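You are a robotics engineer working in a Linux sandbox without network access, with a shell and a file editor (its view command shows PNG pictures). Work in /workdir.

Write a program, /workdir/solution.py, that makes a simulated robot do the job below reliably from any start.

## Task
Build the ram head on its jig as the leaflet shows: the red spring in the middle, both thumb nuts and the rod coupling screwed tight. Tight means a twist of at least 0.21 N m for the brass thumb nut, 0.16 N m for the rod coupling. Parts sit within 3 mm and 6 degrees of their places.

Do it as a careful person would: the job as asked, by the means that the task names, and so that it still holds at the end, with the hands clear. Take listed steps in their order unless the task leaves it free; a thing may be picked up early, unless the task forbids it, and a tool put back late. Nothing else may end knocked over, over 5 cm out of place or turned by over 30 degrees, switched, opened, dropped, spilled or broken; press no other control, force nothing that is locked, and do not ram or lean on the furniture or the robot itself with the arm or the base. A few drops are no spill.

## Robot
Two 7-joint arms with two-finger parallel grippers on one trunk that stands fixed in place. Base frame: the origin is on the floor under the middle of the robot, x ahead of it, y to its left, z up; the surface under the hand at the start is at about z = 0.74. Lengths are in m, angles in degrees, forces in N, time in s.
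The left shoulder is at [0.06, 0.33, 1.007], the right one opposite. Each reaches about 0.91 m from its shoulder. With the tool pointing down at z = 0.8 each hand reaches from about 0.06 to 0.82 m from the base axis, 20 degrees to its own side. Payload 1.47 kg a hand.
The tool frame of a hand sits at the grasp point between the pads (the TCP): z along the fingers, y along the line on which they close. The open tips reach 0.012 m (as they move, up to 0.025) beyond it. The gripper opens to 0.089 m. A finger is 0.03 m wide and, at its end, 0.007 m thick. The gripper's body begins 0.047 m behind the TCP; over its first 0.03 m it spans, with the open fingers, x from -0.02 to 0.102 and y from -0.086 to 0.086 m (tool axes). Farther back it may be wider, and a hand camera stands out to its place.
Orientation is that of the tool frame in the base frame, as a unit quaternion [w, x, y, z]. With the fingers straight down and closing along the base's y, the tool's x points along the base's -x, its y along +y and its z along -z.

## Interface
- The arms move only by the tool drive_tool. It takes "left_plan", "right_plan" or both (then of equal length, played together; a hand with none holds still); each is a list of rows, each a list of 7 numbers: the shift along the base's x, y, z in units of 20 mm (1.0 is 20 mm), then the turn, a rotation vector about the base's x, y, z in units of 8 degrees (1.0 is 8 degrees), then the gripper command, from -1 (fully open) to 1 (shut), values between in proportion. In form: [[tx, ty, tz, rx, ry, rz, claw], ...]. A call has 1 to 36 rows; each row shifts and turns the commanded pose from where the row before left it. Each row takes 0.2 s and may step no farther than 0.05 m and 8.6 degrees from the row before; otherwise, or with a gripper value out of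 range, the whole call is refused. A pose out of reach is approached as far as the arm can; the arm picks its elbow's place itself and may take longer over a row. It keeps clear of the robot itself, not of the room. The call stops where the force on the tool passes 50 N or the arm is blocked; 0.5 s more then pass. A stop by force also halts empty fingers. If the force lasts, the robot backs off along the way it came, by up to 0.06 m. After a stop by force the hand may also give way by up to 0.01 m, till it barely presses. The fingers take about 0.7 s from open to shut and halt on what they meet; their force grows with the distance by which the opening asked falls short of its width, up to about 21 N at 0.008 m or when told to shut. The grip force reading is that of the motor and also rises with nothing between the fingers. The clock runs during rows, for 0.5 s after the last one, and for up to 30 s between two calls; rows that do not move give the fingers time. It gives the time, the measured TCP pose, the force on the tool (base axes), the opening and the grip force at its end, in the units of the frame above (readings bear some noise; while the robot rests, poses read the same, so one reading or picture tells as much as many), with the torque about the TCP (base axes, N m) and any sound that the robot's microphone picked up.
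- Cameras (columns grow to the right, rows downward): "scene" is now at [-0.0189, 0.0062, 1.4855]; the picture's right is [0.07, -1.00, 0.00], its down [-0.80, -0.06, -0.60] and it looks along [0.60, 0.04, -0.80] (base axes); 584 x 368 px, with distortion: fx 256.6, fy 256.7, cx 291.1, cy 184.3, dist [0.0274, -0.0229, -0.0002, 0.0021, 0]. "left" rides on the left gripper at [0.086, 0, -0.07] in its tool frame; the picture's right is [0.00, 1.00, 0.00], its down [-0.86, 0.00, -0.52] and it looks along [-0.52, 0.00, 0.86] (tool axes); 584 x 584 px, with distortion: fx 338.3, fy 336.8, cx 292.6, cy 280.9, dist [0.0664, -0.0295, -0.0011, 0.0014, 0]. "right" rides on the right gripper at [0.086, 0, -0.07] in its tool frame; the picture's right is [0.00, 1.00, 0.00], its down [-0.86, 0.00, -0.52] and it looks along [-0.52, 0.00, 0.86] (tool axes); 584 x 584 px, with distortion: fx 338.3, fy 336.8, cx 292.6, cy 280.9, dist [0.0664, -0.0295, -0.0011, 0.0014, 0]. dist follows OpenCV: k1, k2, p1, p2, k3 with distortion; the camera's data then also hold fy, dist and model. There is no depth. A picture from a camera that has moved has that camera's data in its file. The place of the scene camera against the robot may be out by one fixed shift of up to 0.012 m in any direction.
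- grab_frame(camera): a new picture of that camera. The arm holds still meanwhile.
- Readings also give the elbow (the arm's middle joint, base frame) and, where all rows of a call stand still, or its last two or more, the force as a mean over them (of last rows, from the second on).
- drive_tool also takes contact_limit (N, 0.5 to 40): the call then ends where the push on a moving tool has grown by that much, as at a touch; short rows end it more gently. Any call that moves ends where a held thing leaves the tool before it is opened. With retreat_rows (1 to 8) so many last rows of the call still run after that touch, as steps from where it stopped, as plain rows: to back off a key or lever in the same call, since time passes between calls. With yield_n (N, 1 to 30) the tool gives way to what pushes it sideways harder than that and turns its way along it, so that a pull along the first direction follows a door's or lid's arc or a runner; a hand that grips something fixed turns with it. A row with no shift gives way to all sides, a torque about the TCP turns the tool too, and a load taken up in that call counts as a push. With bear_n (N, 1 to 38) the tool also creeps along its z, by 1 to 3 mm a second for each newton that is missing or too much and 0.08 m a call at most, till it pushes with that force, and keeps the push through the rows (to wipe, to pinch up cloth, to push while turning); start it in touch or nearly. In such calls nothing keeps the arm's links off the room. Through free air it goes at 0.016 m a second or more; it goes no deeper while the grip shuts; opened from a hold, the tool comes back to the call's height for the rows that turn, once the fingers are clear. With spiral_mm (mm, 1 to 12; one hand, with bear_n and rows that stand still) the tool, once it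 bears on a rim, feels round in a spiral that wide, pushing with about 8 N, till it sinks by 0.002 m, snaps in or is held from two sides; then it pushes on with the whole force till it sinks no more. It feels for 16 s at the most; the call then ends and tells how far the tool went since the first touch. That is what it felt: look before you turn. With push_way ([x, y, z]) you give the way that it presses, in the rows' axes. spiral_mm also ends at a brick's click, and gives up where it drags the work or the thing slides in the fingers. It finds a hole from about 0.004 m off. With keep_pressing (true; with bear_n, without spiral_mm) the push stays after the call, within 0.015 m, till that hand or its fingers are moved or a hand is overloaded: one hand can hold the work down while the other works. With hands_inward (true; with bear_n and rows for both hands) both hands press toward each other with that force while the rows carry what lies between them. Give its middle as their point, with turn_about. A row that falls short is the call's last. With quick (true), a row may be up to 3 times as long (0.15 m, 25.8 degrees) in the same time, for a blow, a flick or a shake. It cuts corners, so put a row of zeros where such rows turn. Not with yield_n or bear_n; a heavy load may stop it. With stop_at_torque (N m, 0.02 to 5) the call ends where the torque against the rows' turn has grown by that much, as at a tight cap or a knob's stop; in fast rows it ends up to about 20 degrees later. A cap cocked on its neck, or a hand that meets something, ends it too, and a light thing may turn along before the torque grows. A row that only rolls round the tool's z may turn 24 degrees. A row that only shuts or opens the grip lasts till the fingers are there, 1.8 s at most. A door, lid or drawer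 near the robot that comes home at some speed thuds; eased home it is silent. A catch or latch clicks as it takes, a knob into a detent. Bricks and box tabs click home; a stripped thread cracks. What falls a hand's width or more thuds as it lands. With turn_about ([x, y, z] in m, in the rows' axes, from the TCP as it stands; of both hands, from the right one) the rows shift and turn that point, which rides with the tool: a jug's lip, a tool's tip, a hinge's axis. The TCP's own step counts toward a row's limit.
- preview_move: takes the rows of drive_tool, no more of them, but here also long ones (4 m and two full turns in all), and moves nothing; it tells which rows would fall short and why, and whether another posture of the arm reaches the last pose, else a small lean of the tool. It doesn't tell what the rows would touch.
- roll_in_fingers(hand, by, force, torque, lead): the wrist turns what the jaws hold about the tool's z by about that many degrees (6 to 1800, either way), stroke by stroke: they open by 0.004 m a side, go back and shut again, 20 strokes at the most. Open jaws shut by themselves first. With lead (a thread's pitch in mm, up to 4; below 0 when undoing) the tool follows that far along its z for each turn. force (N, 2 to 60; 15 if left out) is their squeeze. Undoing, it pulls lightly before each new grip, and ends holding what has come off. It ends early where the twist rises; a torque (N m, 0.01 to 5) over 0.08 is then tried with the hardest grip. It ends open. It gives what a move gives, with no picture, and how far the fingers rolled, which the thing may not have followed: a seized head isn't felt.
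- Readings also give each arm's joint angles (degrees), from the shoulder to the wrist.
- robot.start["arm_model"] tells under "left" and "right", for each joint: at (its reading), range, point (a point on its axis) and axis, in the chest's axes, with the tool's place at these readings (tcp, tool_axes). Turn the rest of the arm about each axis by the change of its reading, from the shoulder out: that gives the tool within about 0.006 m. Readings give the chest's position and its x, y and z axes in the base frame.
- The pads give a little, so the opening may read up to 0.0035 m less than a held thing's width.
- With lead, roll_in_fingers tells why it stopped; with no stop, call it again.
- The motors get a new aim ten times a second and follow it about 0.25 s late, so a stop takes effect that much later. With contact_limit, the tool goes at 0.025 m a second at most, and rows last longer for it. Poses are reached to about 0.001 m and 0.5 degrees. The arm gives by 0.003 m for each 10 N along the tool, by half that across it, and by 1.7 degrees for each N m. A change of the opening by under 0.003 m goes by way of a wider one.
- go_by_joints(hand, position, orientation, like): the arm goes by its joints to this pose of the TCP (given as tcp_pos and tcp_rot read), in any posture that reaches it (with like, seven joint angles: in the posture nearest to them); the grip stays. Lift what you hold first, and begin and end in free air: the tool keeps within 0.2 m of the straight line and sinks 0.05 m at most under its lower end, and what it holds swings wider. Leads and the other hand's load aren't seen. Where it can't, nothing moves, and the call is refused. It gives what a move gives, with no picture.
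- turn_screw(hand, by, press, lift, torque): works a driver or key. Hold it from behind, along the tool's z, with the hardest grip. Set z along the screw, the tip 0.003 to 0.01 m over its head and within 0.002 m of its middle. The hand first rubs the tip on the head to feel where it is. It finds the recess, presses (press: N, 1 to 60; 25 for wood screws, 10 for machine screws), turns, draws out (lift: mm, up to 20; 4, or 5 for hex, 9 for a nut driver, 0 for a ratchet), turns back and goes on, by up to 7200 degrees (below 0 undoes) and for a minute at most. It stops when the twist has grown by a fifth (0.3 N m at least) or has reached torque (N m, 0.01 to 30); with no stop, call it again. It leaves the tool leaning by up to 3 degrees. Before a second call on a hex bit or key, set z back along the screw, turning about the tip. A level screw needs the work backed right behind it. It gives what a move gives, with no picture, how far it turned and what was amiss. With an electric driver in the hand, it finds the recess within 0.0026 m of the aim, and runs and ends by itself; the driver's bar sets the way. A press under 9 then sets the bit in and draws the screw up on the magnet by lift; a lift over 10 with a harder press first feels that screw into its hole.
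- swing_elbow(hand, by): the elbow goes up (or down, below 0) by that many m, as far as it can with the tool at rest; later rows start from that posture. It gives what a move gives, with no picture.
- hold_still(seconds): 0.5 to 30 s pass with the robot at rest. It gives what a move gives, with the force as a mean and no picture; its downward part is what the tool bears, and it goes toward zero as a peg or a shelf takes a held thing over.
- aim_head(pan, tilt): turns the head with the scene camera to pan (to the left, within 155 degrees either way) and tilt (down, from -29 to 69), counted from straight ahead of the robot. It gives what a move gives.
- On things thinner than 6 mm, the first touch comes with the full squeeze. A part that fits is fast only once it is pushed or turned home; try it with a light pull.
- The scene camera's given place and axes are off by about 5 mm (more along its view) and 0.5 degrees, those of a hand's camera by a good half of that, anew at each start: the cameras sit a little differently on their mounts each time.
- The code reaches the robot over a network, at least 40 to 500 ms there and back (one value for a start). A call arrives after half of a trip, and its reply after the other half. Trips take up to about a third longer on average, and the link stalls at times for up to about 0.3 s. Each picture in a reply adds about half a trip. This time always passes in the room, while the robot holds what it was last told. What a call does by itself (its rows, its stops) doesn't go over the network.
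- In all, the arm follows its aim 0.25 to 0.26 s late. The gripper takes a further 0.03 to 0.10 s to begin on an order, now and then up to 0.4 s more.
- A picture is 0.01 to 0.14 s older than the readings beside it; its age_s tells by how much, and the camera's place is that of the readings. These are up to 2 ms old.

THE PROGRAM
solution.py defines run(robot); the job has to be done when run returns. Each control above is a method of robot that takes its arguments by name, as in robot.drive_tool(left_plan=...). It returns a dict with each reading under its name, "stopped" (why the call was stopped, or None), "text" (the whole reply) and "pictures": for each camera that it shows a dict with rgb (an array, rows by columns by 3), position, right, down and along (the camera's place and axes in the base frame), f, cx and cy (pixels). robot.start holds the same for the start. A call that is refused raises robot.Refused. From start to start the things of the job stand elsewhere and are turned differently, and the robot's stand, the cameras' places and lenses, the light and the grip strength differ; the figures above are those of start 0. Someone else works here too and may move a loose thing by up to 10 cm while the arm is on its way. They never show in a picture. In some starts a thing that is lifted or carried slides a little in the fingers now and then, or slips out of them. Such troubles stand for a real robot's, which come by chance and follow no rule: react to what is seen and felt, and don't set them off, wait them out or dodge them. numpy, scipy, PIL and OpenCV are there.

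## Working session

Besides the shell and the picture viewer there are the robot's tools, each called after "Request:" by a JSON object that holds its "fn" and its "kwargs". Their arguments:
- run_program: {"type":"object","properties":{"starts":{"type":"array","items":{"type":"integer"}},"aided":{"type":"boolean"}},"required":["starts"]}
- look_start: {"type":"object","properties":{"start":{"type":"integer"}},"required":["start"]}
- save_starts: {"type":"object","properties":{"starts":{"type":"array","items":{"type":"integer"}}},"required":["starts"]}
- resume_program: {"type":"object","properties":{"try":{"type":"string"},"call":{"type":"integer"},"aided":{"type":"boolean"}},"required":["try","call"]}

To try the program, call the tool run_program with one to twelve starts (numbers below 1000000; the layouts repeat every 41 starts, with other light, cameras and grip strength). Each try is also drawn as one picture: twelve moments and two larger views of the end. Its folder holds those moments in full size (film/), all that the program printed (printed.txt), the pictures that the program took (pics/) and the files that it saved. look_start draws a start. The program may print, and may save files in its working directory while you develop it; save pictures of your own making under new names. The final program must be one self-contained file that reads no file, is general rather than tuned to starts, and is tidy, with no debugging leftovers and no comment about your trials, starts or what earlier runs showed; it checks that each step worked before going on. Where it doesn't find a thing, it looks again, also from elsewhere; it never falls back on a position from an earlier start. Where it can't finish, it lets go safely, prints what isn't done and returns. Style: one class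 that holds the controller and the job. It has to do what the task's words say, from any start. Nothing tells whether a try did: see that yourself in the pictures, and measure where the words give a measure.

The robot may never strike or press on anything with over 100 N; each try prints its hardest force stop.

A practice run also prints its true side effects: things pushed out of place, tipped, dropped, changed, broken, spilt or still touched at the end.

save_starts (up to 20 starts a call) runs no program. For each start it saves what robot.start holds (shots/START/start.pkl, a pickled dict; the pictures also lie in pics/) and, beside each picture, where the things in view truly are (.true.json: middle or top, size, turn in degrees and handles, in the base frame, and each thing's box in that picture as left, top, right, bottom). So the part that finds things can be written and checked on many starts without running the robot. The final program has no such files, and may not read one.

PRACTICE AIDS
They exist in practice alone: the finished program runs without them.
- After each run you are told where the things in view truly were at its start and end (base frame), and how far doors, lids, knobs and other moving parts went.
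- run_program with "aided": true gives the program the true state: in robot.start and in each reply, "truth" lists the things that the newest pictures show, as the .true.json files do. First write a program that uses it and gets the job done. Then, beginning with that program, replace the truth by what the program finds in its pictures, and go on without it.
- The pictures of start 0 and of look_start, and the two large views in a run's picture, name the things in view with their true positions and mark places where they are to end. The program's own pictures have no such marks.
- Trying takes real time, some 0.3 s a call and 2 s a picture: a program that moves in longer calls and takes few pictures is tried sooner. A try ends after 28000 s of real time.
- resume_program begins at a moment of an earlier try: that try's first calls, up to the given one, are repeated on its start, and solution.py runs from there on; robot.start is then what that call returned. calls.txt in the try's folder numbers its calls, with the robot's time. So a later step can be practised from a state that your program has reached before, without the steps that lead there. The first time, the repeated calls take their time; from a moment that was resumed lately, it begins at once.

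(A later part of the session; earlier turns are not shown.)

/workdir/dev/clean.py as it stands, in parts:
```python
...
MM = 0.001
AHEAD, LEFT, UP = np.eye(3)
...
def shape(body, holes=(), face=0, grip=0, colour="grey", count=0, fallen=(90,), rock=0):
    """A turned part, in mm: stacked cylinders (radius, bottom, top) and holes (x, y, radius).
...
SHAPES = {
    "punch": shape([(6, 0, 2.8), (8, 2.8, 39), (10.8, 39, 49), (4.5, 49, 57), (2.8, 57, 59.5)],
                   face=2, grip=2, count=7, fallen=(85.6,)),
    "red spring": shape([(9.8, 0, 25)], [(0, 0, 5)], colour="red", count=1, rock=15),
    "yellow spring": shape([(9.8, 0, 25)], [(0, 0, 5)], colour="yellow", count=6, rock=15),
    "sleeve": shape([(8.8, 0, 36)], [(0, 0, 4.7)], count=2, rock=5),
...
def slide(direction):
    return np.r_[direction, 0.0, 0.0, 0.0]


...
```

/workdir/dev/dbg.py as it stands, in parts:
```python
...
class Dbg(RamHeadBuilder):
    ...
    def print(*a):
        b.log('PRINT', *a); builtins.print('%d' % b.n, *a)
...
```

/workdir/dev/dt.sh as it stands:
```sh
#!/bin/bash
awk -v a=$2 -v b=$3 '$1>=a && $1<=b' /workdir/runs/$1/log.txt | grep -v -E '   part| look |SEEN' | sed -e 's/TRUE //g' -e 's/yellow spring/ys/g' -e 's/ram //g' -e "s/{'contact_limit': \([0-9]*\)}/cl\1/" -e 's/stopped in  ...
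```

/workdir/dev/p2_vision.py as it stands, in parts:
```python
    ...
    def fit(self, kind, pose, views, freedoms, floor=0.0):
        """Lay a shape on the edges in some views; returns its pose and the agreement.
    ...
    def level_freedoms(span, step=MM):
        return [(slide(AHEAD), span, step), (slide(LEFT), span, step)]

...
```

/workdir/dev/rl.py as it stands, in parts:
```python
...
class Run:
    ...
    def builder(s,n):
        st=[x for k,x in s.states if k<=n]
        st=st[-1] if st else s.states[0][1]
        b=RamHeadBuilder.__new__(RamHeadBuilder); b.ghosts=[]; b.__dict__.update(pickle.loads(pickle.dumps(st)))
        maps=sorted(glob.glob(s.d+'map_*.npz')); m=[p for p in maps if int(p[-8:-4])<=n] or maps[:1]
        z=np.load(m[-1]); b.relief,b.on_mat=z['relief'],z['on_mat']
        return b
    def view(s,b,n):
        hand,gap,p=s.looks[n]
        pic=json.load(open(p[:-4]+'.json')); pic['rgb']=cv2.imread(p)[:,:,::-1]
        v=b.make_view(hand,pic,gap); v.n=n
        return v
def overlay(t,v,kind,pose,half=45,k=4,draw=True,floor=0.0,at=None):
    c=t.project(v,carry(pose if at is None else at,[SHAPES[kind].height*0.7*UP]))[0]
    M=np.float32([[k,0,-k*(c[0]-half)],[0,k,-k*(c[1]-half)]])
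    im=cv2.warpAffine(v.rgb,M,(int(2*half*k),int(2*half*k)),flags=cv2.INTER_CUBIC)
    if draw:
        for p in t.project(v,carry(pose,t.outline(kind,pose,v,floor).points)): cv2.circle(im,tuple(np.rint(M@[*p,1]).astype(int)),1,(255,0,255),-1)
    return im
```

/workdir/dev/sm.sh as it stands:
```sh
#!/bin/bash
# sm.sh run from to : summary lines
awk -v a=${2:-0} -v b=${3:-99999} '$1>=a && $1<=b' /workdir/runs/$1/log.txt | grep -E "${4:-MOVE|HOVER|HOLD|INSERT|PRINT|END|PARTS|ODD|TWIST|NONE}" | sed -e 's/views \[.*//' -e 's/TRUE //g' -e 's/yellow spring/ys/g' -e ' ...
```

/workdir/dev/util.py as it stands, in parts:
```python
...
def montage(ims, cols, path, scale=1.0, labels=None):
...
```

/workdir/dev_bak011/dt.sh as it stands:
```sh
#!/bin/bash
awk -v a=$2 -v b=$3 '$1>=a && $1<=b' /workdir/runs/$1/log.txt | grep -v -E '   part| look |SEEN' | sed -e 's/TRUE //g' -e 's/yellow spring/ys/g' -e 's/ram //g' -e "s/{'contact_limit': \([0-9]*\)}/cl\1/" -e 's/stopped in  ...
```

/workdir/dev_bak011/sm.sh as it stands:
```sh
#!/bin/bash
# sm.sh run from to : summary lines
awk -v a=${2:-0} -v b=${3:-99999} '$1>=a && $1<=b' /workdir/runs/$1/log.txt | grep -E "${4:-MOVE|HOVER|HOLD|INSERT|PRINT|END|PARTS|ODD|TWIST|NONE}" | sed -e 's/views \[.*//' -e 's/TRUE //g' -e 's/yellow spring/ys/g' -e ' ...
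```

```bash
cd /workdir/dev; sh sm.sh 014_start18 700 830 'MOVE|HOVER|HOLD|INSERT|PRINT|END|PARTS|ODD|TWIST|FORCED|cands 0.33' | cut -c1-170 | head -30; sh dt.sh 014_start18 750 758 200; echo; sh sm.sh 014_start8 1000 1200 'MOVE|HOVER|HOLD|INSERT|PRINT|END|PARTS|ODD|TWIST|FORCED|cands 0.33' | cut -c1-170 | head -30; sh dt.sh 014_start8 1040 1049 260
```

```text
 710 1426.8 PARTS 35s jig [ 0.6105 -0.1295 0.7403] yaw 0.18 missing {} 
 710 1426.8 MOVE rs #7 right SEAT cost 0.6 from [ 0.416 -0.423 0.773] yaw -210 tilt 0 to [ 0.61 -0.129 0.835] yaw -180 tilt 0 across 0 depth 5.0 (3s, real 2396)
 715 1467.4 HOVER rs score 0.85 col 1.00 shift [ 0.1 -0.2 0. ] rs err [1.1 0.5 0.8] tilt 0
 722 1479.2 HOLD rs score 0.58/0.57 d [-0.2 -0. 0.9] a -0.6 prior rs err [ 0.1 -0.1 -0. ] tilt 0
 726 1485.3 INSERT rs True calls 4 rest [-0.1 -0.1 -0. ]
 730 1489.2 MOVE ys #8 right SEAT cost 0.0 from [ 0.52 -0.503 0.773] yaw -220 tilt 0 to [ 0.652 -0.129 0.835] yaw -180 tilt 0 across 0 depth 5.0 (0s, real 2456)
 734 1496.9 HOVER ys score 0.85 col 1.00 shift [ 0.2 -0.2 0. ] ys err [1.2 0.1 0.8] tilt 0
 741 1508.7 HOLD ys score 0.53/0.53 d [-0.2 -0. 0.2] a -0.6 prior ys err [ 0.9 -0.3 -0.2] tilt 0
 745 1514.9 INSERT ys True calls 4 rest [-0.6 0. 0. ]
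 749 1519.3 MOVE ys #9 right SEAT cost 0.2 from [ 0.551 -0.302 0.774] yaw -200 tilt 0 to [ 0.631 -0.093 0.836] yaw -260 tilt 0 across 0 depth 3.5 (1s, real 2493)
 753 1526.5 HOVER ys score 0.82 col 1.00 shift [ 0.2 -0. 0. ] ys err [1.4 0.5 0.8] tilt 0
 757 1534.1 PRINT Setback: the fingers did not shut on the ys
 801 1598.5 PARTS 33s jig [ 0.6105 -0.1295 0.7403] yaw 0.18 missing {} 
 801 1598.5 MOVE ys #9 right SEAT cost 0.8 from [ 0.4 -0.286 0.774] yaw -170 tilt 0 to [ 0.631 -0.093 0.836] yaw -50 tilt 0 across 0 depth 3.5 (11s, real 2622)
 806 1639.7 HOVER ys score 0.84 col 1.00 shift [-0.1 0.2 0. ] ys err [ 1. -0.1 0.8] tilt 0
 810 1647.4 FORCED DROP ys part 0.00 foot [ 0.4004 -0.2853 0.8162]
 812 1650.3 PRINT Setback: the part slipped out of the fingers
 750 1522.8 . drive right 6 [ 0.5507 -0.3035 0.8809] [-200. -0.1 -0.1] gap 0.0337 F [-0.8 0.7 -0.4] J [-6 10 9 120 -2 50 24] E [ 0.16 -0.34 1.29] 
 751 1525.2 . drive right 3 cl8 [ 0.5511 -0.3023 0.8396] [-200. -0.2 0. ] gap 0.0337 F [-0.5 -0.8 -0.4] J [-5 14 9 122 -3 44 25] E [ 0.18 -0.33 1.28] 
 753 1526.5 HOVER ys score 0.82 col 1.00 shift [ 0.2 -0. 0. ] ys err [1.4 0.5 0.8] tilt 0
 754 1529.8 . drive right 3 cl6 [ 0.552 -0.3019 0.7944] [-200. 0.2 -0. ] gap 0.0337 F [-0.8 -0.1 0.1] J [-8 20 11 123 -6 37 28] E [ 0.21 -0.34 1.26] 
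 755 1531.3 . drive right 2 cl6 [ 0.5515 -0.3031 0.7742] [-199.9 0.2 -0. ] gap 0.0337 F [-0.3 -0.4 -0.2] J [-7 22 10 124 -7 34 28] E [ 0.22 -0.34 1.26] 
 756 1532.7 . drive right 1 [ 0.5515 -0.3031 0.7742] [-200. 0.2 -0. ] gap 0.0 F [0.0 -0.6 -0.5] J [-7 22 10 124 -7 34 28] E [ 0.22 -0.34 1.26] 
 757 1534.1 . drive right 1 [ 0.5515 -0.3031 0.7742] [-200. 0.2 -0. ] gap 0.0338 F [0.0 0.1 0.5] J [-7 22 10 124 -7 34 28] E [ 0.22 -0.34 1.26] 
 757 1534.1 PRINT Setback: the fingers did not shut on the ys

1022 1960.6 TWIST 0.043
1028 1990.5 TWIST 0.290
1031 1992.6 MOVE thumb nut #18 right SEAT cost 1.5 from [ 0.76 -0.188 0.771] yaw -240 tilt 5 to [ 0.658 -0.018 0.866] yaw -150 tilt 5 across 0 depth 5.0 (2s, real 3221)
1035 2000.5 HOVER thumb nut score 0.80 col 1.00 shift [0.4 0. 0. ] punch err [ 81.7 -73.7 -34. ] tilt 0
1042 2012.0 HOLD thumb nut score 0.51/0.50 d [0.3 0. 0.7] a 1.0 prior back plate err [-0.1 61.8 32.8] tilt 0
1046 2016.3 INSERT thumb nut True calls 4 rest [ 0.5 -0.7 7. ]
1048 2149.5 PRINT Setback: screwing the thumb nut was stopped: the grip shut on nothing
1094 2203.4 ODDrs [0.659, -0.08, 0.814] tilt 180
1094 2203.4 PARTS 11s jig [ 0.6594 -0.0796 0.741 ] yaw 0.06 missing {} 
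1102 2265.4 TWIST 0.327
1108 2273.0 MOVE coupling #19 right SEAT cost 0.7 from [ 0.665 -0.353 0.77 ] yaw -180 tilt 0 to [ 0.659 -0.08 0.887] yaw -160 tilt 0 across 0 depth 5.0 (1s, real 3588)
1112 2283.2 HOVER coupling score 0.51 col 1.00 shift [ 0.1 -0.1 0. ] spacer sleeve err [ 5.4 -210.7 -52. ] tilt 0
1117 2292.1 FORCED DROP coupling part 0.45 foot [ 0.6631 -0.2309 0.8164]
1119 2294.6 PRINT Setback: the part slipped out of the fingers
1166 2353.5 ODDrs [0.659, -0.08, 0.814] tilt 180
1166 2353.5 PARTS 19s jig [ 0.6594 -0.0796 0.741 ] yaw 0.06 missing {} 
1166 2353.5 ODD coupling [ 0.6743 -0.2413 0.76 ] lean 104 score 0.70
1166 2353.5 MOVE coupling #19 right stop 104>20 w30 p14 cost 4.7 from [ 0.687 -0.262 0.775] yaw -239 tilt -30 to [0.448 0.01 0.772] yaw -220 tilt 54 across -5 depth 2.0 (
1170 2381.8 HOVER coupling score 0.68 col 0.88 shift [-0.2 -0.4 0. ] spacer sleeve err [ 23.2 -113.5 -54.2] tilt 0
1178 2393.9 HOLD coupling score 0.42/0.42 d [ 0.3 -0. 0.6] a -0.2 prior ys err [-155.4 76.3 12.7] tilt 0
1182 2400.7 MOVE coupling #19 right SEAT cost 0.6 from [0.46 0. 0.77] yaw -220 tilt 0 to [ 0.659 -0.08 0.887] yaw -130 tilt 0 across 0 depth 5.0 (1s, real 3764)
1186 2405.4 HOVER coupling score 0.54 col 1.00 shift [-3.9 3.5 0. ] punch err [-161.9 83.5 -25. ] tilt 0
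1186 2405.4 MOVE coupling #19 right SEAT cost 0.6 from [0.456 0.004 0.77 ] yaw -220 tilt 0 to [ 0.659 -0.08 0.887] yaw -130 tilt 0 across 0 depth 5.0 (1s, real 3771)
1189 2408.1 HOVER coupling score 0.53 col 1.00 shift [-0.2 0.3 0. ] punch err [-162.1 83.8 -25. ] tilt 0
1196 2419.6 HOLD coupling score 0.49/0.49 d [-0.2 -0. 1.5] a -0.2 prior back plate err [-0.1 0.2 60.2] tilt 0
1200 2423.8 INSERT coupling True calls 4 rest [ 0.1 -0.5 7.1]
1040 2010.9 . drive right 12 [ 0.6577 -0.0184 0.9033] [-150.1 5.1 -0.1] foot [ -0.4 62. 131.7] gap 0.0274 F [0.6 0.3 -1.0] J [49 45 -34 70 26 67 -15] E [ 0.24 -0.17 1.19] 
1042 2012.0 HOLD thumb nut score 0.51/0.50 d [0.3 0. 0.7] a 1.0 prior back plate err [-0.1 61.8 32.8] tilt 0
1043 2013.0 . drive right 1 cl5 [ 0.6574 -0.0177 0.903 ] [-149.8 5.1 -0. ] foot [ -0.7 62.7 131.4] gap 0.0274 F [-0.4 0.0 -1.0] J [49 45 -34 70 26 67 -15] E [ 0.24 -0.17 1.19] 
1044 2014.0 . drive right 1 cl5 [ 0.658 -0.0183 0.8919] [-150. 5.1 -0.1] foot [ -0.1 62.1 120.3] gap 0.0274 F [0.0 -0.1 -1.1] J [49 45 -33 71 26 65 -16] E [ 0.24 -0.17 1.18] 
1045 2014.9 . drive right 1 cl8 [ 0.6581 -0.0181 0.8848] [-149.8 5.1 -0. ] foot [ 0. 62.3 113.2] gap 0.0274 F [0.0 0.0 -0.4] J [49 46 -33 72 26 64 -16] E [ 0.24 -0.17 1.18] 
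1046 2016.3 . drive right 1 cl4 [ 0.6584 -0.0191 0.8736] [-150.3 5.2 0.1] foot [ 0.4 61.3 102. ] gap 0.0274 F [0.1 -0.2 1.0] J [49 46 -33 73 26 63 -16] E [ 0.24 -0.17 1.18] STOP 1 (right hand): touch
1046 2016.3 INSERT thumb nut True calls 4 rest [ 0.5 -0.7 7. ]
1047 2085.2 . roll_ right 0 {'by': 1800 'force': 60 'lead': 1.25 'torque': 0.25} [ 0.658 -0.0189 0.874 ] [-330.6 -5.1 -0.3] gap 0.0411 F [1.8 0.5 0.0] J [46 45 -29 73 23 62 166] E [ 0.25 -0.17 1.18] 1080.0
1048 2149.5 . roll_ right 0 {'by': 1800 'force': 60 'lead': 1.25 'torque': 0.25} [ 0.6575 -0.0193 0.8775] [-197.8 3.5 -3.7] gap 0.0 F [0.2 0.5 0.2] J [28 41 -1 74 1 60 45] E [ 0.27 -0.22 1.19] STOP the grip shut on nothing 635.0
1048 2149.5 PRINT Setback: screwing the thumb nut was stopped: the grip shut on nothing
```

```bash
cd /workdir/runs; for r in 011_start{2,4,14} 014_start8; do echo $r; grep -E "MOVE (thumb|coupl)|roll_|TWIST|INSERT (thumb|coupl)" $r/log.txt | sed -e "s/{'by': //" -e "s/'force.*torque'//" -e 's/J \[.*E \[[^]]*\]//' -e 's/  */ /g' | cut -c1-200 | sed -e 's/from.*to \[/to [/' ; done
```

```text
011_start2
 797 1646.9 MOVE thumb nut #17 right stop cost 2.3 to [ 0.459 -0. 0.772] yaw -170 tilt 16 across -5 depth 3.5 (71s, real 2692)
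 813 1707.3 MOVE thumb nut #17 left SEAT cost 2.2 to [0.709 0.009 0.865] yaw 150 tilt 5 across 0 depth 5.0 (8s, real 2752)
 828 1739.9 INSERT thumb nut True calls 4 rest [ 0.2 -0.3 6.8]
 829 1807.4 . roll_ left 0 1800, : 0.25} [0.7101 0.0091 0.8685] [-0.8 -3.6 -2.3] gap 0.0417 F [0.0, -0.3, -0.5] 1050.0
 830 1873.2 . roll_ left 0 1800, : 0.25} [0.7099 0.009 0.8647] [18.7 -2.2 -3. ] gap 0.0413 F [0.7, 0.5, 0.3] 880.0
 854 1895.8 TWIST 0.029
 855 1932.2 . roll_ left 0 1800, : 0.25} [0.7087 0.009 0.8632] [182.7 3. 2.5] gap 0.0416 F [-0.1, -0.3, -0.3] STOP the twist at the wrist rose to the torque asked for 214.0
 860 1938.0 TWIST 0.270
 863 1940.2 MOVE thumb nut #18 right stop cost 0.7 to [0.46 0. 0.769] yaw -140 tilt 0 across 0 depth 6.5 (11s, real 3073)
 879 1978.7 MOVE thumb nut #18 left SEAT cost 0.7 to [0.71 0.132 0.864] yaw 160 tilt 0 across 0 depth 6.5 (1s, real 3113)
 896 2007.6 INSERT thumb nut True calls 6 rest [-0.6 0. 6.9]
 897 2074.6 . roll_ left 0 1800, : 0.25} [0.7099 0.132 0.8683] [19.5 -0. 0.2] gap 0.0409 F [0.1, -1.0, -0.3] 1040.0
 898 2139.9 . roll_ left 0 1800, : 0.25} [0.7093 0.1328 0.8644] [29.4 -0.4 -0.6] gap 0.0409 F [-0.2, 0.0, -0.3] 890.0
 922 2161.8 TWIST 0.036
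 923 2197.9 . roll_ left 0 1800, : 0.25} [0.7096 0.1321 0.8638] [196.6 0.8 0.2] gap 0.0417 F [-0.2, 0.3, 0.9] STOP the twist at the wrist rose to the torque asked for 188.0
 928 2202.8 TWIST 0.310
 931 2205.1 MOVE coupling #19 right stop cost 0.6 to [0.46 0. 0.768] yaw -140 tilt 0 across 0 depth 5.0 (11s, real 3378)
 947 2241.7 MOVE coupling #19 left SEAT cost 1.0 to [0.709 0.071 0.887] yaw 160 tilt 3 across 0 depth 3.5 (1s, real 3409)
 962 2268.4 INSERT coupling True calls 4 rest [ 0.1 -0.4 7.2]
 963 2337.5 . roll_ left 0 1800, : 0.2} [0.7111 0.0697 0.8906] [19.4 -2. -1.4] gap 0.0457 F [-0.2, 0.7, -0.1] 1040.0
 964 2404.4 . roll_ left 0 1800, : 0.2} [0.711 0.0699 0.8864] [18.8 -1.9 -2.1] gap 0.0449 F [0.0, 0.2, 0.9] 900.0
 988 2426.8 TWIST 0.033
 989 2461.7 . roll_ left 0 1800, : 0.2} [0.7096 0.0701 0.8849] [179. 2.6 0.4] gap 0.045 F [0.5, 0.4, 0.1] STOP the twist at the wrist rose to the torque asked for 161.0
 993 2466.2 TWIST 0.199
011_start4
 390 682.5 MOVE thumb nut #17 right SEAT cost 0.7 to [ 0.66 -0.141 0.865] yaw -160 tilt 0 across 0 depth 6.5 (1s, real 1275)
 405 706.0 INSERT thumb nut True calls 4 rest [ 1.1 -0.3 7.4]
 406 773.5 . roll_ right 0 1800, : 0.25} [ 0.6602 -0.1419 0.8707] [-339.5 0.5 0.6] gap 0.0413 F [0.5, 0.5, -0.5] 1080.0
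 407 838.0 . roll_ right 0 1800, : 0.25} [ 0.6603 -0.1419 0.8679] [-340.2 -0.3 0.6] gap 0.0418 F [-0.3, -0.1, 0.2] 900.0
 408 874.2 . roll_ right 0 1800, : 0.25} [ 0.6603 -0.1416 0.8675] [-128.6 0.3 -0.3] gap 0.0418 F [0.6, 0.8, 0.0] STOP the twist at the wrist rose to the torque asked for 198.0
 413 878.4 TWIST 0.307
 416 880.4 MOVE thumb nut #18 right SEAT cost 1.4 to [ 0.658 -0.018 0.866] yaw -150 tilt 5 across 0 depth 5.0 (3s, real 1704)
 432 908.1 INSERT thumb nut True calls 4 rest [-0.1 -0.6 7. ]
 433 976.7 . roll_ right 0 1800, : 0.25} [ 0.6584 -0.0186 0.8719] [-321. -4.8 -1.1] gap 0.0418 F [-0.1, -0.3, -0.8] 1070.0
 434 1041.2 . roll_ right 0 1800, : 0.25} [ 0.6583 -0.0184 0.871 ] [-320.9 -5.1 -1.4] gap 0.0418 F [1.1, 0.5, -0.1] 900.0
 435 1077.6 . roll_ right 0 1800, : 0.25} [ 0.6581 -0.0185 0.8706] [-110.9 3.6 3.6] gap 0.0418 F [-0.5, -0.2, -0.1] STOP the twist at the wrist rose to the torque asked for 208.0
 440 1081.8 TWIST 0.300
 449 1093.6 MOVE coupling #19 right SEAT cost 0.2 to [ 0.66 -0.079 0.887] yaw -160 tilt 0 across 0 depth 5.0 (0s, real 1951)
 466 1116.5 INSERT coupling True calls 6 rest [-0. -0. 7.2]
 467 1184.4 . roll_ right 0 1800, : 0.2} [ 0.6593 -0.0797 0.8899] [-330.5 0.1 0.3] gap 0.0448 F [0.3, 0.2, 0.4] 1070.0
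 468 1251.1 . roll_ right 0 1800, : 0.2} [ 0.6594 -0.0798 0.888 ] [-330.6 0.1 0.3] gap 0.0448 F [-0.5, -0.5, 0.0] 900.0
 469 1286.7 . roll_ right 0 1800, : 0.2} [ 0.6601 -0.0793 0.8872] [-154.6 -0.5 -0.2] gap 0.0448 F [-0.7, 0.3, -0.2] STOP the twist at the wrist rose to the torque asked for 174.0
 474 1291.1 TWIST 0.283
011_start14
 468 823.8 MOVE thumb nut #17 right SEAT cost 0.8 to [ 0.61 -0.092 0.865] yaw -160 tilt 0 across 0 depth 6.5 (4s, real 1652)
 519 899.1 MOVE thumb nut #17 right SEAT cost 0.7 to [ 0.61 -0.092 0.865] yaw -160 tilt 0 across 0 depth 6.5 (4s, real 1781)
 534 941.0 INSERT thumb nut True calls 4 rest [ 0.5 -0.2 6.7]
 535 1008.1 . roll_ right 0 1800, : 0.25} [ 0.6102 -0.0918 0.8684] [-340.5 0.8 0.5] gap 0.0409 F [-0.2, 0.2, -0.4] 1080.0
 536 1073.3 . roll_ right 0 1800, : 0.25} [ 0.6102 -0.092 0.8667] [-340.9 0.5 0.8] gap 0.0416 F [0.3, -0.4, -0.9] 900.0
 537 1108.6 . roll_ right 0 1800, : 0.25} [ 0.6109 -0.0921 0.8658] [-187.3 -0.6 -0.3] gap 0.0416 F [-0.1, 0.0, 0.4] STOP the twist at the wrist rose to the torque asked for 184.0
 557 1124.8 TWIST 0.256
 560 1126.9 MOVE thumb nut #18 right SEAT cost 0.4 to [0.609 0.032 0.865] yaw -150 tilt 0 across 0 depth 6.5 (0s, real 2013)
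 576 1148.5 INSERT thumb nut True calls 4 rest [ 0.5 -0.2 7. ]
 577 1215.5 . roll_ right 0 1800, : 0.25} [0.61 0.0319 0.87 ] [-330.8 -0.1 0.7] gap 0.0413 F [0.7, -0.2, 0.6] 1080.0
 578 1280.7 . roll_ right 0 1800, : 0.25} [0.61 0.032 0.8673] [-331.3 -0.5 0.2] gap 0.0413 F [0.4, 0.3, -0.6] 900.0
 579 1316.5 . roll_ right 0 1800, : 0.25} [0.6098 0.032 0.867 ] [-173.5 0.4 -0.3] gap 0.0416 F [-1.3, -0.5, 0.0] STOP the twist at the wrist rose to the torque asked for 184.0
 600 1333.0 TWIST 0.253
 609 1342.5 MOVE coupling #19 right SEAT cost 0.2 to [ 0.609 -0.03 0.887] yaw -150 tilt 0 across 0 depth 5.0 (0s, real 2268)
 624 1365.7 INSERT coupling True calls 4 rest [ 0.2 -0.5 7.1]
 625 1434.9 . roll_ right 0 1800, : 0.2} [ 0.6109 -0.0297 0.8926] [-341.1 -0.7 0.2] gap 0.0447 F [0.7, -0.6, -0.1] 1090.0
 626 1500.7 . roll_ right 0 1800, : 0.2} [ 0.6102 -0.0297 0.8899] [-340.7 -0.9 -0.4] gap 0.0447 F [-0.3, 0.3, 0.3] 900.0
 627 1526.7 . roll_ right 0 1800, : 0.2} [ 0.6099 -0.0293 0.8902] [-261.1 0.1 -0.8] gap 0.0447 F [-0.3, 0.4, 0.2] STOP the twist at the wrist rose to the torque asked for 135.0
 632 1531.4 TWIST 0.283
014_start8
 872 1589.3 MOVE thumb nut #17 right SEAT cost 1.3 to [ 0.658 -0.142 0.866] yaw -160 tilt 4 across 0 depth 5.0 (2s, real 2639)
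 925 1661.2 MOVE thumb nut #17 right SEAT cost 1.8 to [ 0.658 -0.141 0.866] yaw -190 tilt 5 across 0 depth 5.0 (9s, real 2754)
 980 1755.1 MOVE thumb nut #17 right SEAT cost 1.1 to [ 0.659 -0.142 0.865] yaw -130 tilt 0 across 0 depth 6.5 (11s, real 2892)
 996 1808.8 INSERT thumb nut True calls 4 rest [ 0.6 -0.5 6.7]
 997 1876.6 . roll_ right 0 1800, : 0.25} [ 0.66 -0.1418 0.8685] [-340.3 -0.6 -0.5] gap 0.0413 F [0.1, 0.0, 0.4] 1110.0
 998 1941.5 . roll_ right 0 1800, : 0.25} [ 0.6593 -0.1423 0.8657] [-330.9 -0.3 -0.7] gap 0.0413 F [-0.6, -0.7, 0.7] 890.0
1022 1960.6 TWIST 0.043
1023 1986.2 . roll_ right 0 1800, : 0.25} [ 0.6601 -0.1405 0.8654] [-275.1 0.5 -0.3] gap 0.0415 F [0.3, 0.2, -0.7] STOP the twist at the wrist rose to the torque asked for 113.0
1028 1990.5 TWIST 0.290
1031 1992.6 MOVE thumb nut #18 right SEAT cost 1.5 to [ 0.658 -0.018 0.866] yaw -150 tilt 5 across 0 depth 5.0 (2s, real 3221)
1046 2016.3 INSERT thumb nut True calls 4 rest [ 0.5 -0.7 7. ]
1047 2085.2 . roll_ right 0 1800, : 0.25} [ 0.658 -0.0189 0.874 ] [-330.6 -5.1 -0.3] gap 0.0411 F [1.8, 0.5, 0.0] 1080.0
1048 2149.5 . roll_ right 0 1800, : 0.25} [ 0.6575 -0.0193 0.8775] [-197.8 3.5 -3.7] gap 0.0 F [0.2, 0.5, 0.2] STOP the grip shut on nothing 635.0
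1097 2260.9 . roll_ left 0 1800, : 0.25} [ 0.6592 -0.0171 0.8665] [100.3 1.2 -1.2] gap 0.0424 F [-0.4, 0.5, 0.1] STOP the twist at the wrist rose to the torque asked for 456.0
1102 2265.4 TWIST 0.327
1108 2273.0 MOVE coupling #19 right SEAT cost 0.7 to [ 0.659 -0.08 0.887] yaw -160 tilt 0 across 0 depth 5.0 (1s, real 3588)
1166 2353.5 MOVE coupling #19 right stop 104>20 w30 p14 cost 4.7 to [0.448 0.01 0.772] yaw -220 tilt 54 across -5 depth 2.0 (1s, real 3710)
1182 2400.7 MOVE coupling #19 right SEAT cost 0.6 to [ 0.659 -0.08 0.887] yaw -130 tilt 0 across 0 depth 5.0 (1s, real 3764)
1186 2405.4 MOVE coupling #19 right SEAT cost 0.6 to [ 0.659 -0.08 0.887] yaw -130 tilt 0 across 0 depth 5.0 (1s, real 3771)
1200 2423.8 INSERT coupling True calls 4 rest [ 0.1 -0.5 7.1]
1201 2492.9 . roll_ right 0 1800, : 0.2} [ 0.6604 -0.0796 0.8919] [-320.7 -0.1 0.8] gap 0.045 F [0.0, 0.1, 0.2] 1090.0
1202 2558.2 . roll_ right 0 1800, : 0.2} [ 0.6607 -0.0792 0.8888] [-321. -0.3 0.4] gap 0.045 F [-0.3, 0.7, 0.4] 900.0
1203 2584.0 . roll_ right 0 1800, : 0.2} [ 0.6602 -0.0801 0.8891] [-241.5 -0.5 -0.1] gap 0.045 F [0.3, 0.2, 0.1] STOP the twist at the wrist rose to the torque asked for 135.0
1208 2588.5 TWIST 0.284
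```

```bash
cd /workdir/dev; cat > c2.py <<'E'
from rl import *
ims=[];labs=[]
for name in ('014_start8','014_start18'):
    r=Run(name)
    for nt in r.notes:
        if nt['kind']=='coupling' and nt['score']>0.2:
            b=r.builder(nt['n']); v=r.view(b,nt['n'])
            for d in (False,True):
                ims.append(overlay(b,v,'coupling',nt['pose'],half=75,k=2.4,draw=d)); labs.append('%s %d %.2f'%(nt['tag'],nt['n'],nt['score']))
print(len(ims))
montage(ims[:20],4,'/tmp/m.png',labels=labs)
E
python3 c2.py
```

```text
18
```

View /tmp/m.png

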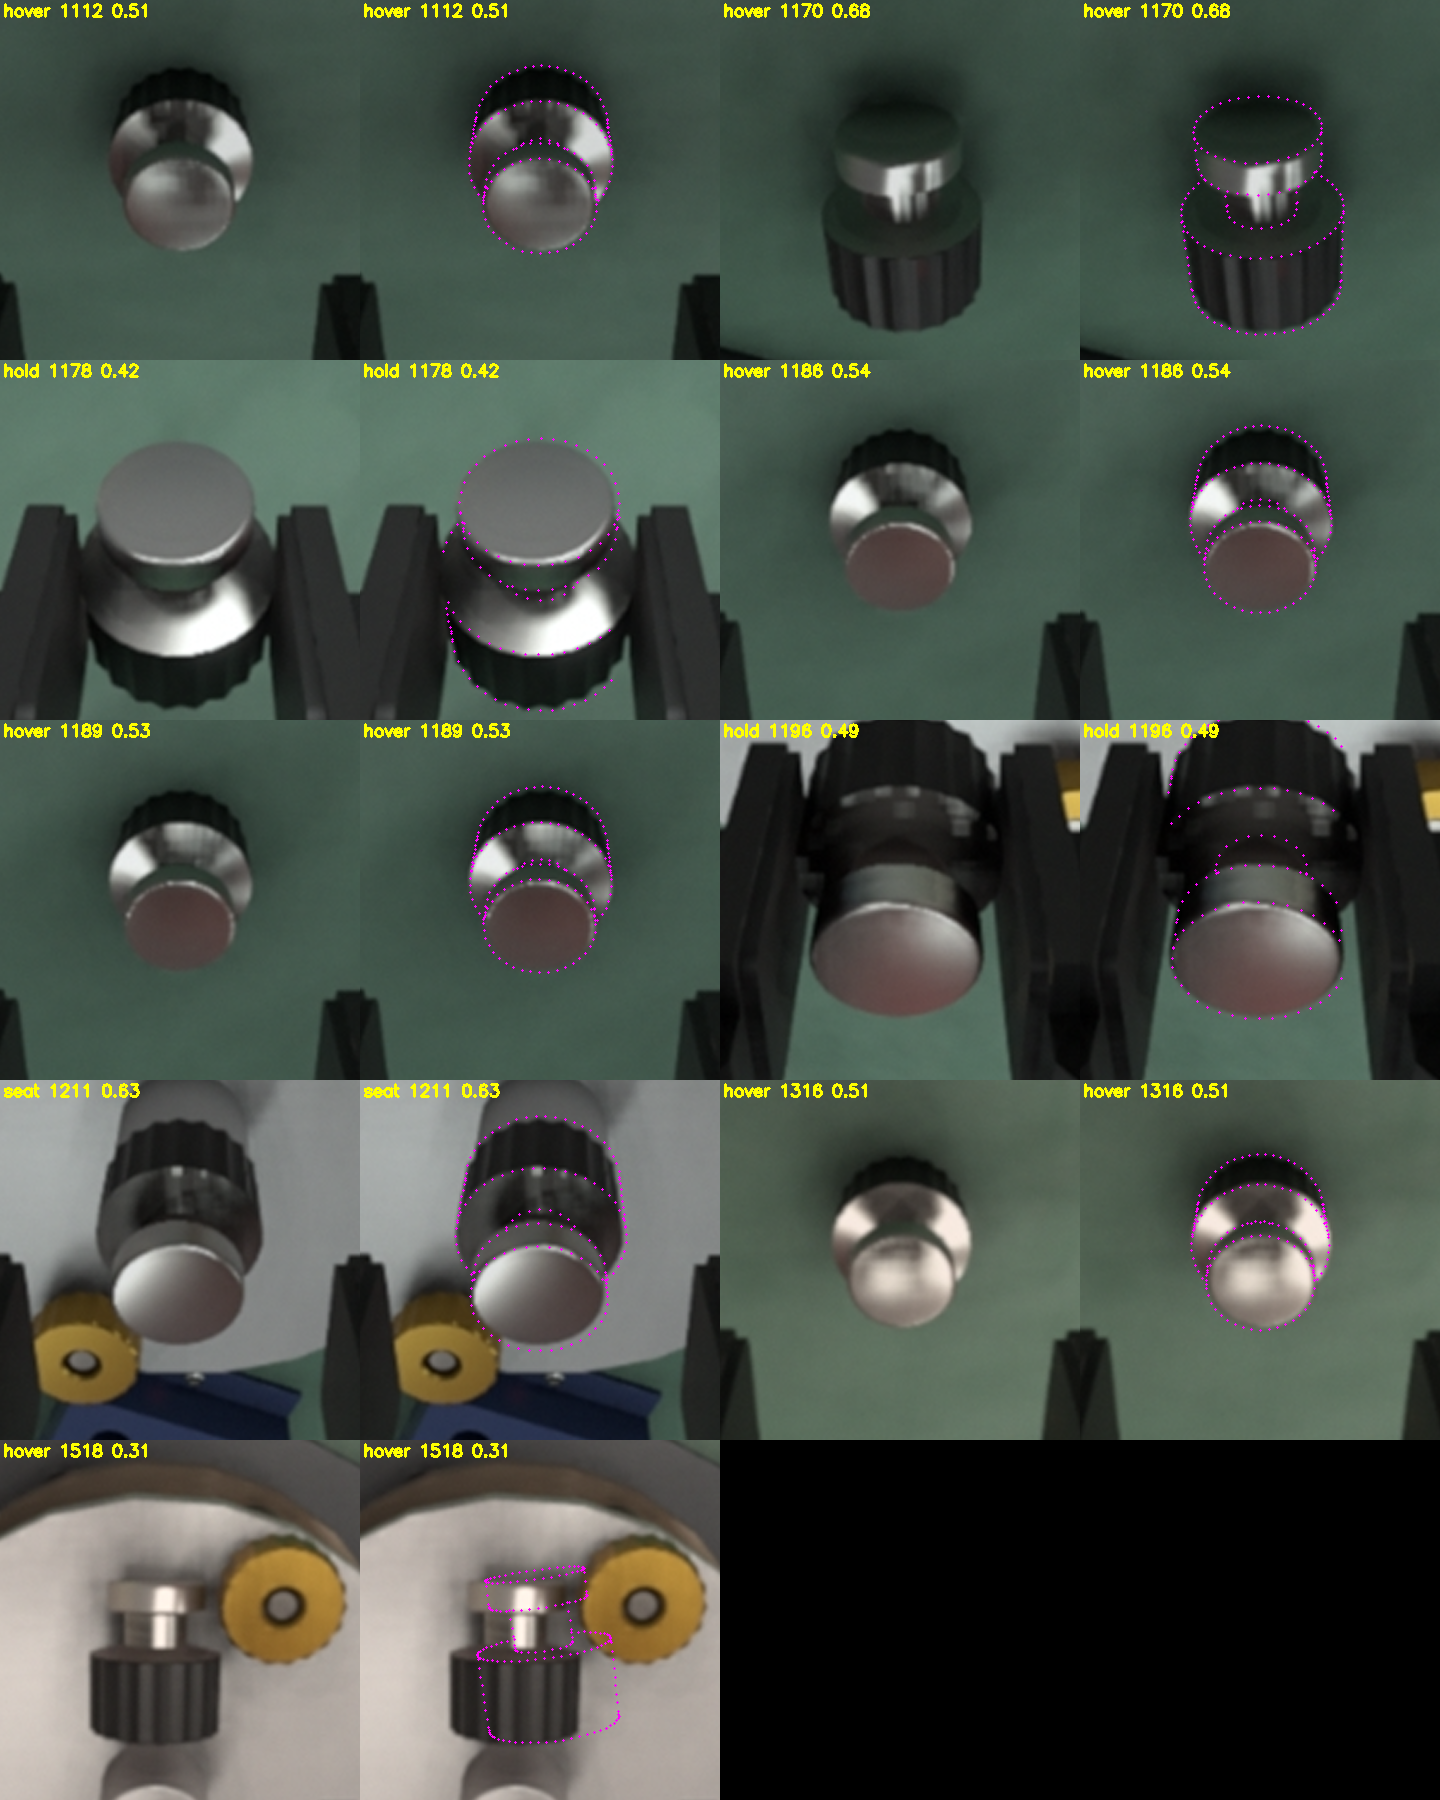

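```bash
cd /workdir/dev; cat > c3.py <<'E'
from rl import *
data=[]
for name in ('014_start8','014_start18'):
    r=Run(name)
    for nt in r.notes:
        if nt['kind']=='coupling' and nt['score']>0.4:
            b=r.builder(nt['n']); v=r.view(b,nt['n']); data.append((b,v,nt['pose'],nt['tag']))
def score(p):
    rb,hb,rn,z0,rd,zt=p
    SHAPES['coupling']=shape([(rb,0,hb),(rn,hb,z0),(rd,z0,zt)],face=2,count=1)
    out=[]
    for b,v,pose,tag in data:
        fr=b.level_freedoms(1*MM,0.5*MM)+([(slide(UP),1*MM,0.5*MM)] if tag!='hover' else [])
        out.append(b.fit('coupling',pose,[v],fr)[1])
    return np.mean(out),np.round(out,2)
p=np.array([15,18,6.5,28,10.9,34.]); best,o=score(p); print(best,o)
for it in range(3):
    for i in range(6):
        for d in (0.5,-0.5,0.25,-0.25):
            while True:
                q=p.copy(); q[i]+=d; s,o2=score(q)
                if s>best+1e-3: best,p,o=s,q,o2
                else: break
    print(p,best,o)
E
python3 c3.py
```

```text
0.5516638405231151 [0.52 0.68 0.56 0.54 0.53 0.51 0.57 0.51]
[15.25 17.5   7.   27.5  10.9  34.  ] 0.575047634545421 [0.55 0.71 0.58 0.54 0.53 0.56 0.61 0.53]
[15.25 17.5   7.   27.5  10.9  34.  ] 0.575047634545421 [0.55 0.71 0.58 0.54 0.53 0.56 0.61 0.53]
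[15.25 17.5   7.   27.5  10.9  34.  ] 0.575047634545421 [0.55 0.71 0.58 0.54 0.53 0.56 0.61 0.53]
```

```bash
cd /workdir/dev; sh sm.sh 014_start1 560 800 'MOVE|HOVER|HOLD|INSERT|PRINT|END|PARTS|ODD|TWIST|FORCED|cands' | cut -c1-200 | head -30; ls ../runs/014_start1/pics | sed -n '1,12p'; cat ../runs/014_start1/pics/005_*.json | head -c 600
```

```text
 580 1224.1 cands 0.3 took [('back ', 0.7, 0)] left [('back ', 0.15, 0, [0.922, 0.411, 0.761]), ('back ', 0.13, 0, [0.937, 0.431, 0.761]), ('back ', 0.13, 0, [0.978, 0.656, 0.761]), ('back '
 580 1224.1 cands 0.36 took [] left [('thumb', 0.37, 180, [0.6, -0.237, 0.749]), ('thumb', 0.28, 0, [0.67, -0.204, 0.749]), ('thumb', 0.26, 0, [0.601, -0.247, 0.749]), ('coupl', 0.22, 0, [0.
 580 1224.1 ODDys [0.568, -0.079, 0.814] tilt 180
 580 1224.1 PARTS 20s jig [ 0.6099 -0.0799 0.7408] yaw -0.03 missing {} 
 580 1224.1 MOVE sleeve #14 right SEAT cost 1.7 from [ 0.628 -0.362 0.784] yaw -180 tilt 0 to [ 0.61 -0.147 0.836] yaw -90 tilt 0 across 5 depth 0.0 (14s, real 1707)
 585 1267.2 HOVER sleeve score 0.80 col 1.00 shift [-0.3 0.3 0. ] spacer sleeve err [-0.6 0.4 0.8] tilt 0
 592 1282.0 HOLD sleeve score 0.63/0.64 d [-0.7 0. 1.4] a -0.1 prior spacer sleeve err [-0.1 -0.5 0.8] tilt 0
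 596 1290.2 INSERT sleeve True calls 4 rest [0.1 0.5 0.2]
 600 1295.2 MOVE sleeve #15 right SEAT cost 1.9 from [ 0.62 -0.178 0.791] yaw -80 tilt 3 to [ 0.606 -0.008 0.835] yaw -250 tilt 3 across 9 depth 0.0 (12s, real 1782)
 604 1308.3 HOVER sleeve score 0.18 col 1.00 shift [0.1 0. 0. ] spacer sleeve err [ 8.4 -27.2 -43.9] tilt 0
 604 1308.3 PRINT Setback: the sleeve is not where it was seen
 646 1379.3 cands 0.3 took [('back ', 0.71, 0)] left [('back ', 0.16, 0, [0.925, 0.416, 0.761]), ('back ', 0.07, 0, [0.961, 0.63, 0.761]), ('back ', 0.06, 0, [0.274, 0.629, 0.761])]
 646 1379.3 cands 0.36 took [('coupl', 0.54, 0)] left [('thumb', 0.45, 180, [0.598, -0.239, 0.754]), ('coupl', 0.42, 90, [0.679, -0.369, 0.756]), ('coupl', 0.42, 90, [0.678, -0.369, 0.756]),
 646 1379.3 ODDys [0.568, -0.079, 0.814] tilt 180
 646 1379.3 PARTS 40s jig [ 0.6099 -0.0799 0.7408] yaw -0.03 missing {} 
 646 1379.3 MOVE sleeve #15 right SEAT cost 2.7 from [ 0.62 -0.18 0.793] yaw -260 tilt -5 to [ 0.614 -0.007 0.837] yaw -110 tilt -5 across -9 depth -2.0 (24s, real 1932)
 651 1423.7 HOVER sleeve score 0.63 col 1.00 shift [-0.2 0.2 0. ] spacer sleeve err [ 7.9 -27.3 -43.4] tilt 0
 658 1439.5 HOLD sleeve score 0.57/0.56 d [-0.8 -0. 0.3] a -0.7 prior ys err [19.8 26.7 75.7] tilt 0
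 662 1447.6 INSERT sleeve True calls 4 rest [ 0.5 -0.5 -0.2]
 669 1459.3 MOVE back plate #16 left SEAT cost 0.6 from [0.719 0.192 0.777] yaw 169 tilt 0 to [ 0.61 -0.08 0.865] yaw 180 tilt 0 across 0 depth 6.5 (2s, real 2004)
 673 1472.1 HOVER back plate score 0.76 col 0.93 shift [ 0.3 -0.3 0. ] back plate err [ 0.6 -0.1 1. ] tilt 0
 678 1483.5 FORCED DROP back plate part 0.75 foot [ 0.6392 -0.0091 0.8701]
 680 1486.6 PRINT Setback: the part slipped out of the fingers
 722 1558.6 cands 0.3 took [] left [('back ', 0.21, 0, [0.701, 0.031, 0.761]), ('back ', 0.16, 0, [0.94, 0.406, 0.761]), ('back ', 0.13, 0, [0.935, 0.431, 0.761]), ('back ', 0.13, 0, [0.92, 
 722 1558.6 cands 0.36 took [] left [('thumb', 0.47, 180, [0.598, -0.239, 0.754]), ('thumb', 0.34, 180, [0.668, -0.215, 0.749]), ('coupl', 0.31, 0, [0.701, 0.032, 0.758]), ('thumb', 0.31, 18
 745 1621.1 cands 0.33 took [] left [('back ', 0.23, 0, [0.698, 0.03, 0.793]), ('back ', 0.2, 0, [0.705, 0.039, 0.793]), ('back ', 0.19, 0, [0.707, 0.038, 0.793]), ('back ', 0.18, 0, [0.707,
 745 1621.1 ODDys [0.568, -0.079, 0.814] tilt 180
 745 1621.1 ODDback plate [0.701, 0.036, 0.786] tilt 21
 745 1621.1 PARTS 88s jig [ 0.6099 -0.0799 0.7408] yaw -0.03 missing {'back plate': 1} 
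 745 1621.1 PRINT Setback: no loose back plate was found
000_left.json
000_left.png
000_right.json
000_right.png
000_scene.json
000_scene.png
005_right.json
005_right.png
009_right.json
009_right.png
012_right.json
012_right.png
{"position": [0.5487, -0.471, 1.0799], "right": [-0.005, -1.0, -0.0029], "down": [-0.9442, 0.0037, 0.3292], "along": [-0.3292, 0.0044, -0.9442], "f": 338.3, "cx": 292.6, "cy": 280.9, "fy": 336.8, "dist": [0.0664, -0.0295, -0.0011, 0.0014, 0], "model": "radial", "age_s": 0.046}
```

```bash
cd /workdir; cp -r dev dev_bak014; cat dev/ed.py; cat dev/build.sh; cat dev/tv.py; cat dev/a5.py
```

```text
def sub(path, pairs):
    s=open('/workdir/dev/'+path).read()
    for a,b in pairs:
        assert s.count(a)==1,(path,a,s.count(a))
        s=s.replace(a,b)
    open('/workdir/dev/'+path,'w').write(s)
#!/bin/bash
cd /workdir/dev
cat p0_head.py p1_motion.py p2_vision.py p3_plan.py p4_job.py > /workdir/dev/clean.py
if [ "$1" = dbg ]; then cat clean.py dbg.py > ../solution.py; else cp clean.py ../solution.py; fi
python3 -m py_compile ../solution.py && wc -l ../solution.py; rm -rf ../__pycache__
import sys, json, time; sys.path.insert(0,'/workdir/dev')
from util import *
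np.set_printoptions(suppress=True,precision=4,linewidth=170)
os.system('cd /workdir/dev; cat p0_head.py p1_motion.py p2_vision.py p3_plan.py p4_job.py > clean.py')
from clean import *
def mk(s):
    st=pickle.load(open('/workdir/shots/%d/start.pkl'%s,'rb'))
    return RamHeadBuilder(Record(start=st))
def views(t,s):
    fs=sorted(glob.glob('/workdir/runs/006_start%d/pic_*.pkl'%s))
    return [t.make_view(f.split('_')[-1][:-4],pickle.load(open(f,'rb'))['pic'],0.089) for f in fs]
def truth(s): return json.load(open('/workdir/shots/%d/pics/000_scene.true.json'%s))['things']
def errs(t,s):
    th=truth(s); E=[]
    for f in t.loose:
        p=carry(f.pose,SHAPES[f.kind].height/2*UP); n=min(th,key=lambda a:apart(a['centre'],p))
        if apart(n['centre'],p)<0.015: E.append((p-n['centre'])*1000)
    E=np.array(E); print('   err mean',E.mean(0).round(2),'rms',np.sqrt((E**2).mean(0)).round(2),'max',abs(E).max(0).round(1))
def mapimg(t):
    h=t.terrain()-t.bench
    im=cv2.applyColorMap((np.sqrt(np.clip(h/0.28,0,1))*255).astype(np.uint8),cv2.COLORMAP_TURBO)[:,:,::-1].copy()
    im[~t.on_mat]//=2
    return cv2.resize(im[::-1,::-1],None,fx=0.5,fy=0.5,interpolation=cv2.INTER_AREA)
if __name__=='__main__':
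  for s in map(int,sys.argv[1:]):
    t=mk(s); V=views(t,s); T=[time.time()]
    t.scan=lambda: V[:6]+V[10:16]
    it=iter(V[6:10]+V[16:]); t.view_jig=lambda *a: next(it)
    def acc(c,least,f=t.accept):
        f(c,least)
        if least!=0.4: print('   rej',least,[(x.kind[:6],round(x.score,2),round(lean(x.pose)),carry(x.pose,0.03*UP)[:2].round(3).tolist()) for x in sorted(c,key=lambda c:-c.score) if not any(x is p for p in t.loose) and (lean(x.pose)>45 or not any(apart(x.pose[:3,3],p.pose[:3,3])<0.015 for p in t.loose))][:7])
    t.accept=acc
    t.search=t.find_parts; t.survey(); print(s,t.jig[:3,3],'%.0f s'%(time.time()-T[0])); errs(t,s)
    print('   missing',{k:t.missing(k) for k in PARTS if t.missing(k)})
    print('   accepted',{k:[(round(p.score,2),)+((round(lean(p.pose)),) if lean(p.pose)>1 else ())+((round((carry(p.pose,part_points(k))[:,2].min()-t.bench)*1000,1),) if abs(carry(p.pose,part_points(k))[:,2].min()-t.bench)>1e-4 else ()) for p in t.loose if p.kind==k] for k in PARTS})
    cv2.imwrite('/tmp/map%d.png'%s,mapimg(t)[:,:,::-1])
    del t.accept,t.scan,t.view_jig,t.search
    pickle.dump(t.__dict__,open('/tmp/state%d.pkl'%s,'wb'))
  import resource; print('maxrss MB',resource.getrusage(resource.RUSAGE_SELF).ru_maxrss/1024)
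from rl import *
# redo find_parts on logged scans
for spec in sys.argv[1:]:
    name,*ns=spec.split(':')
    r=Run(name)
    for l in r.log:
        if ' PARTS ' in l and (not ns or l.split()[0] in ns):
            n=int(l.split()[0]); b=r.builder(n); old=b.loose
            V=[r.view(b,k) for k in eval(l.split('views')[1])]
            T=time.time(); b.find_parts(V)
            print(name,n,'%.0fs'%(time.time()-T),'missing',{k:b.missing(k) for k in PARTS if b.missing(k)},{k:[round(p.score,2) for p in b.loose if p.kind==k and lean(p.pose)<1] for k in ('punch','coupling','thumb nut')})
            for p in b.loose:
                if lean(p.pose)>1 or p.score<0.4: print('    ',p.kind,p.pose[:3,3],'lean %.0f score %.2f'%(lean(p.pose),p.score))
```

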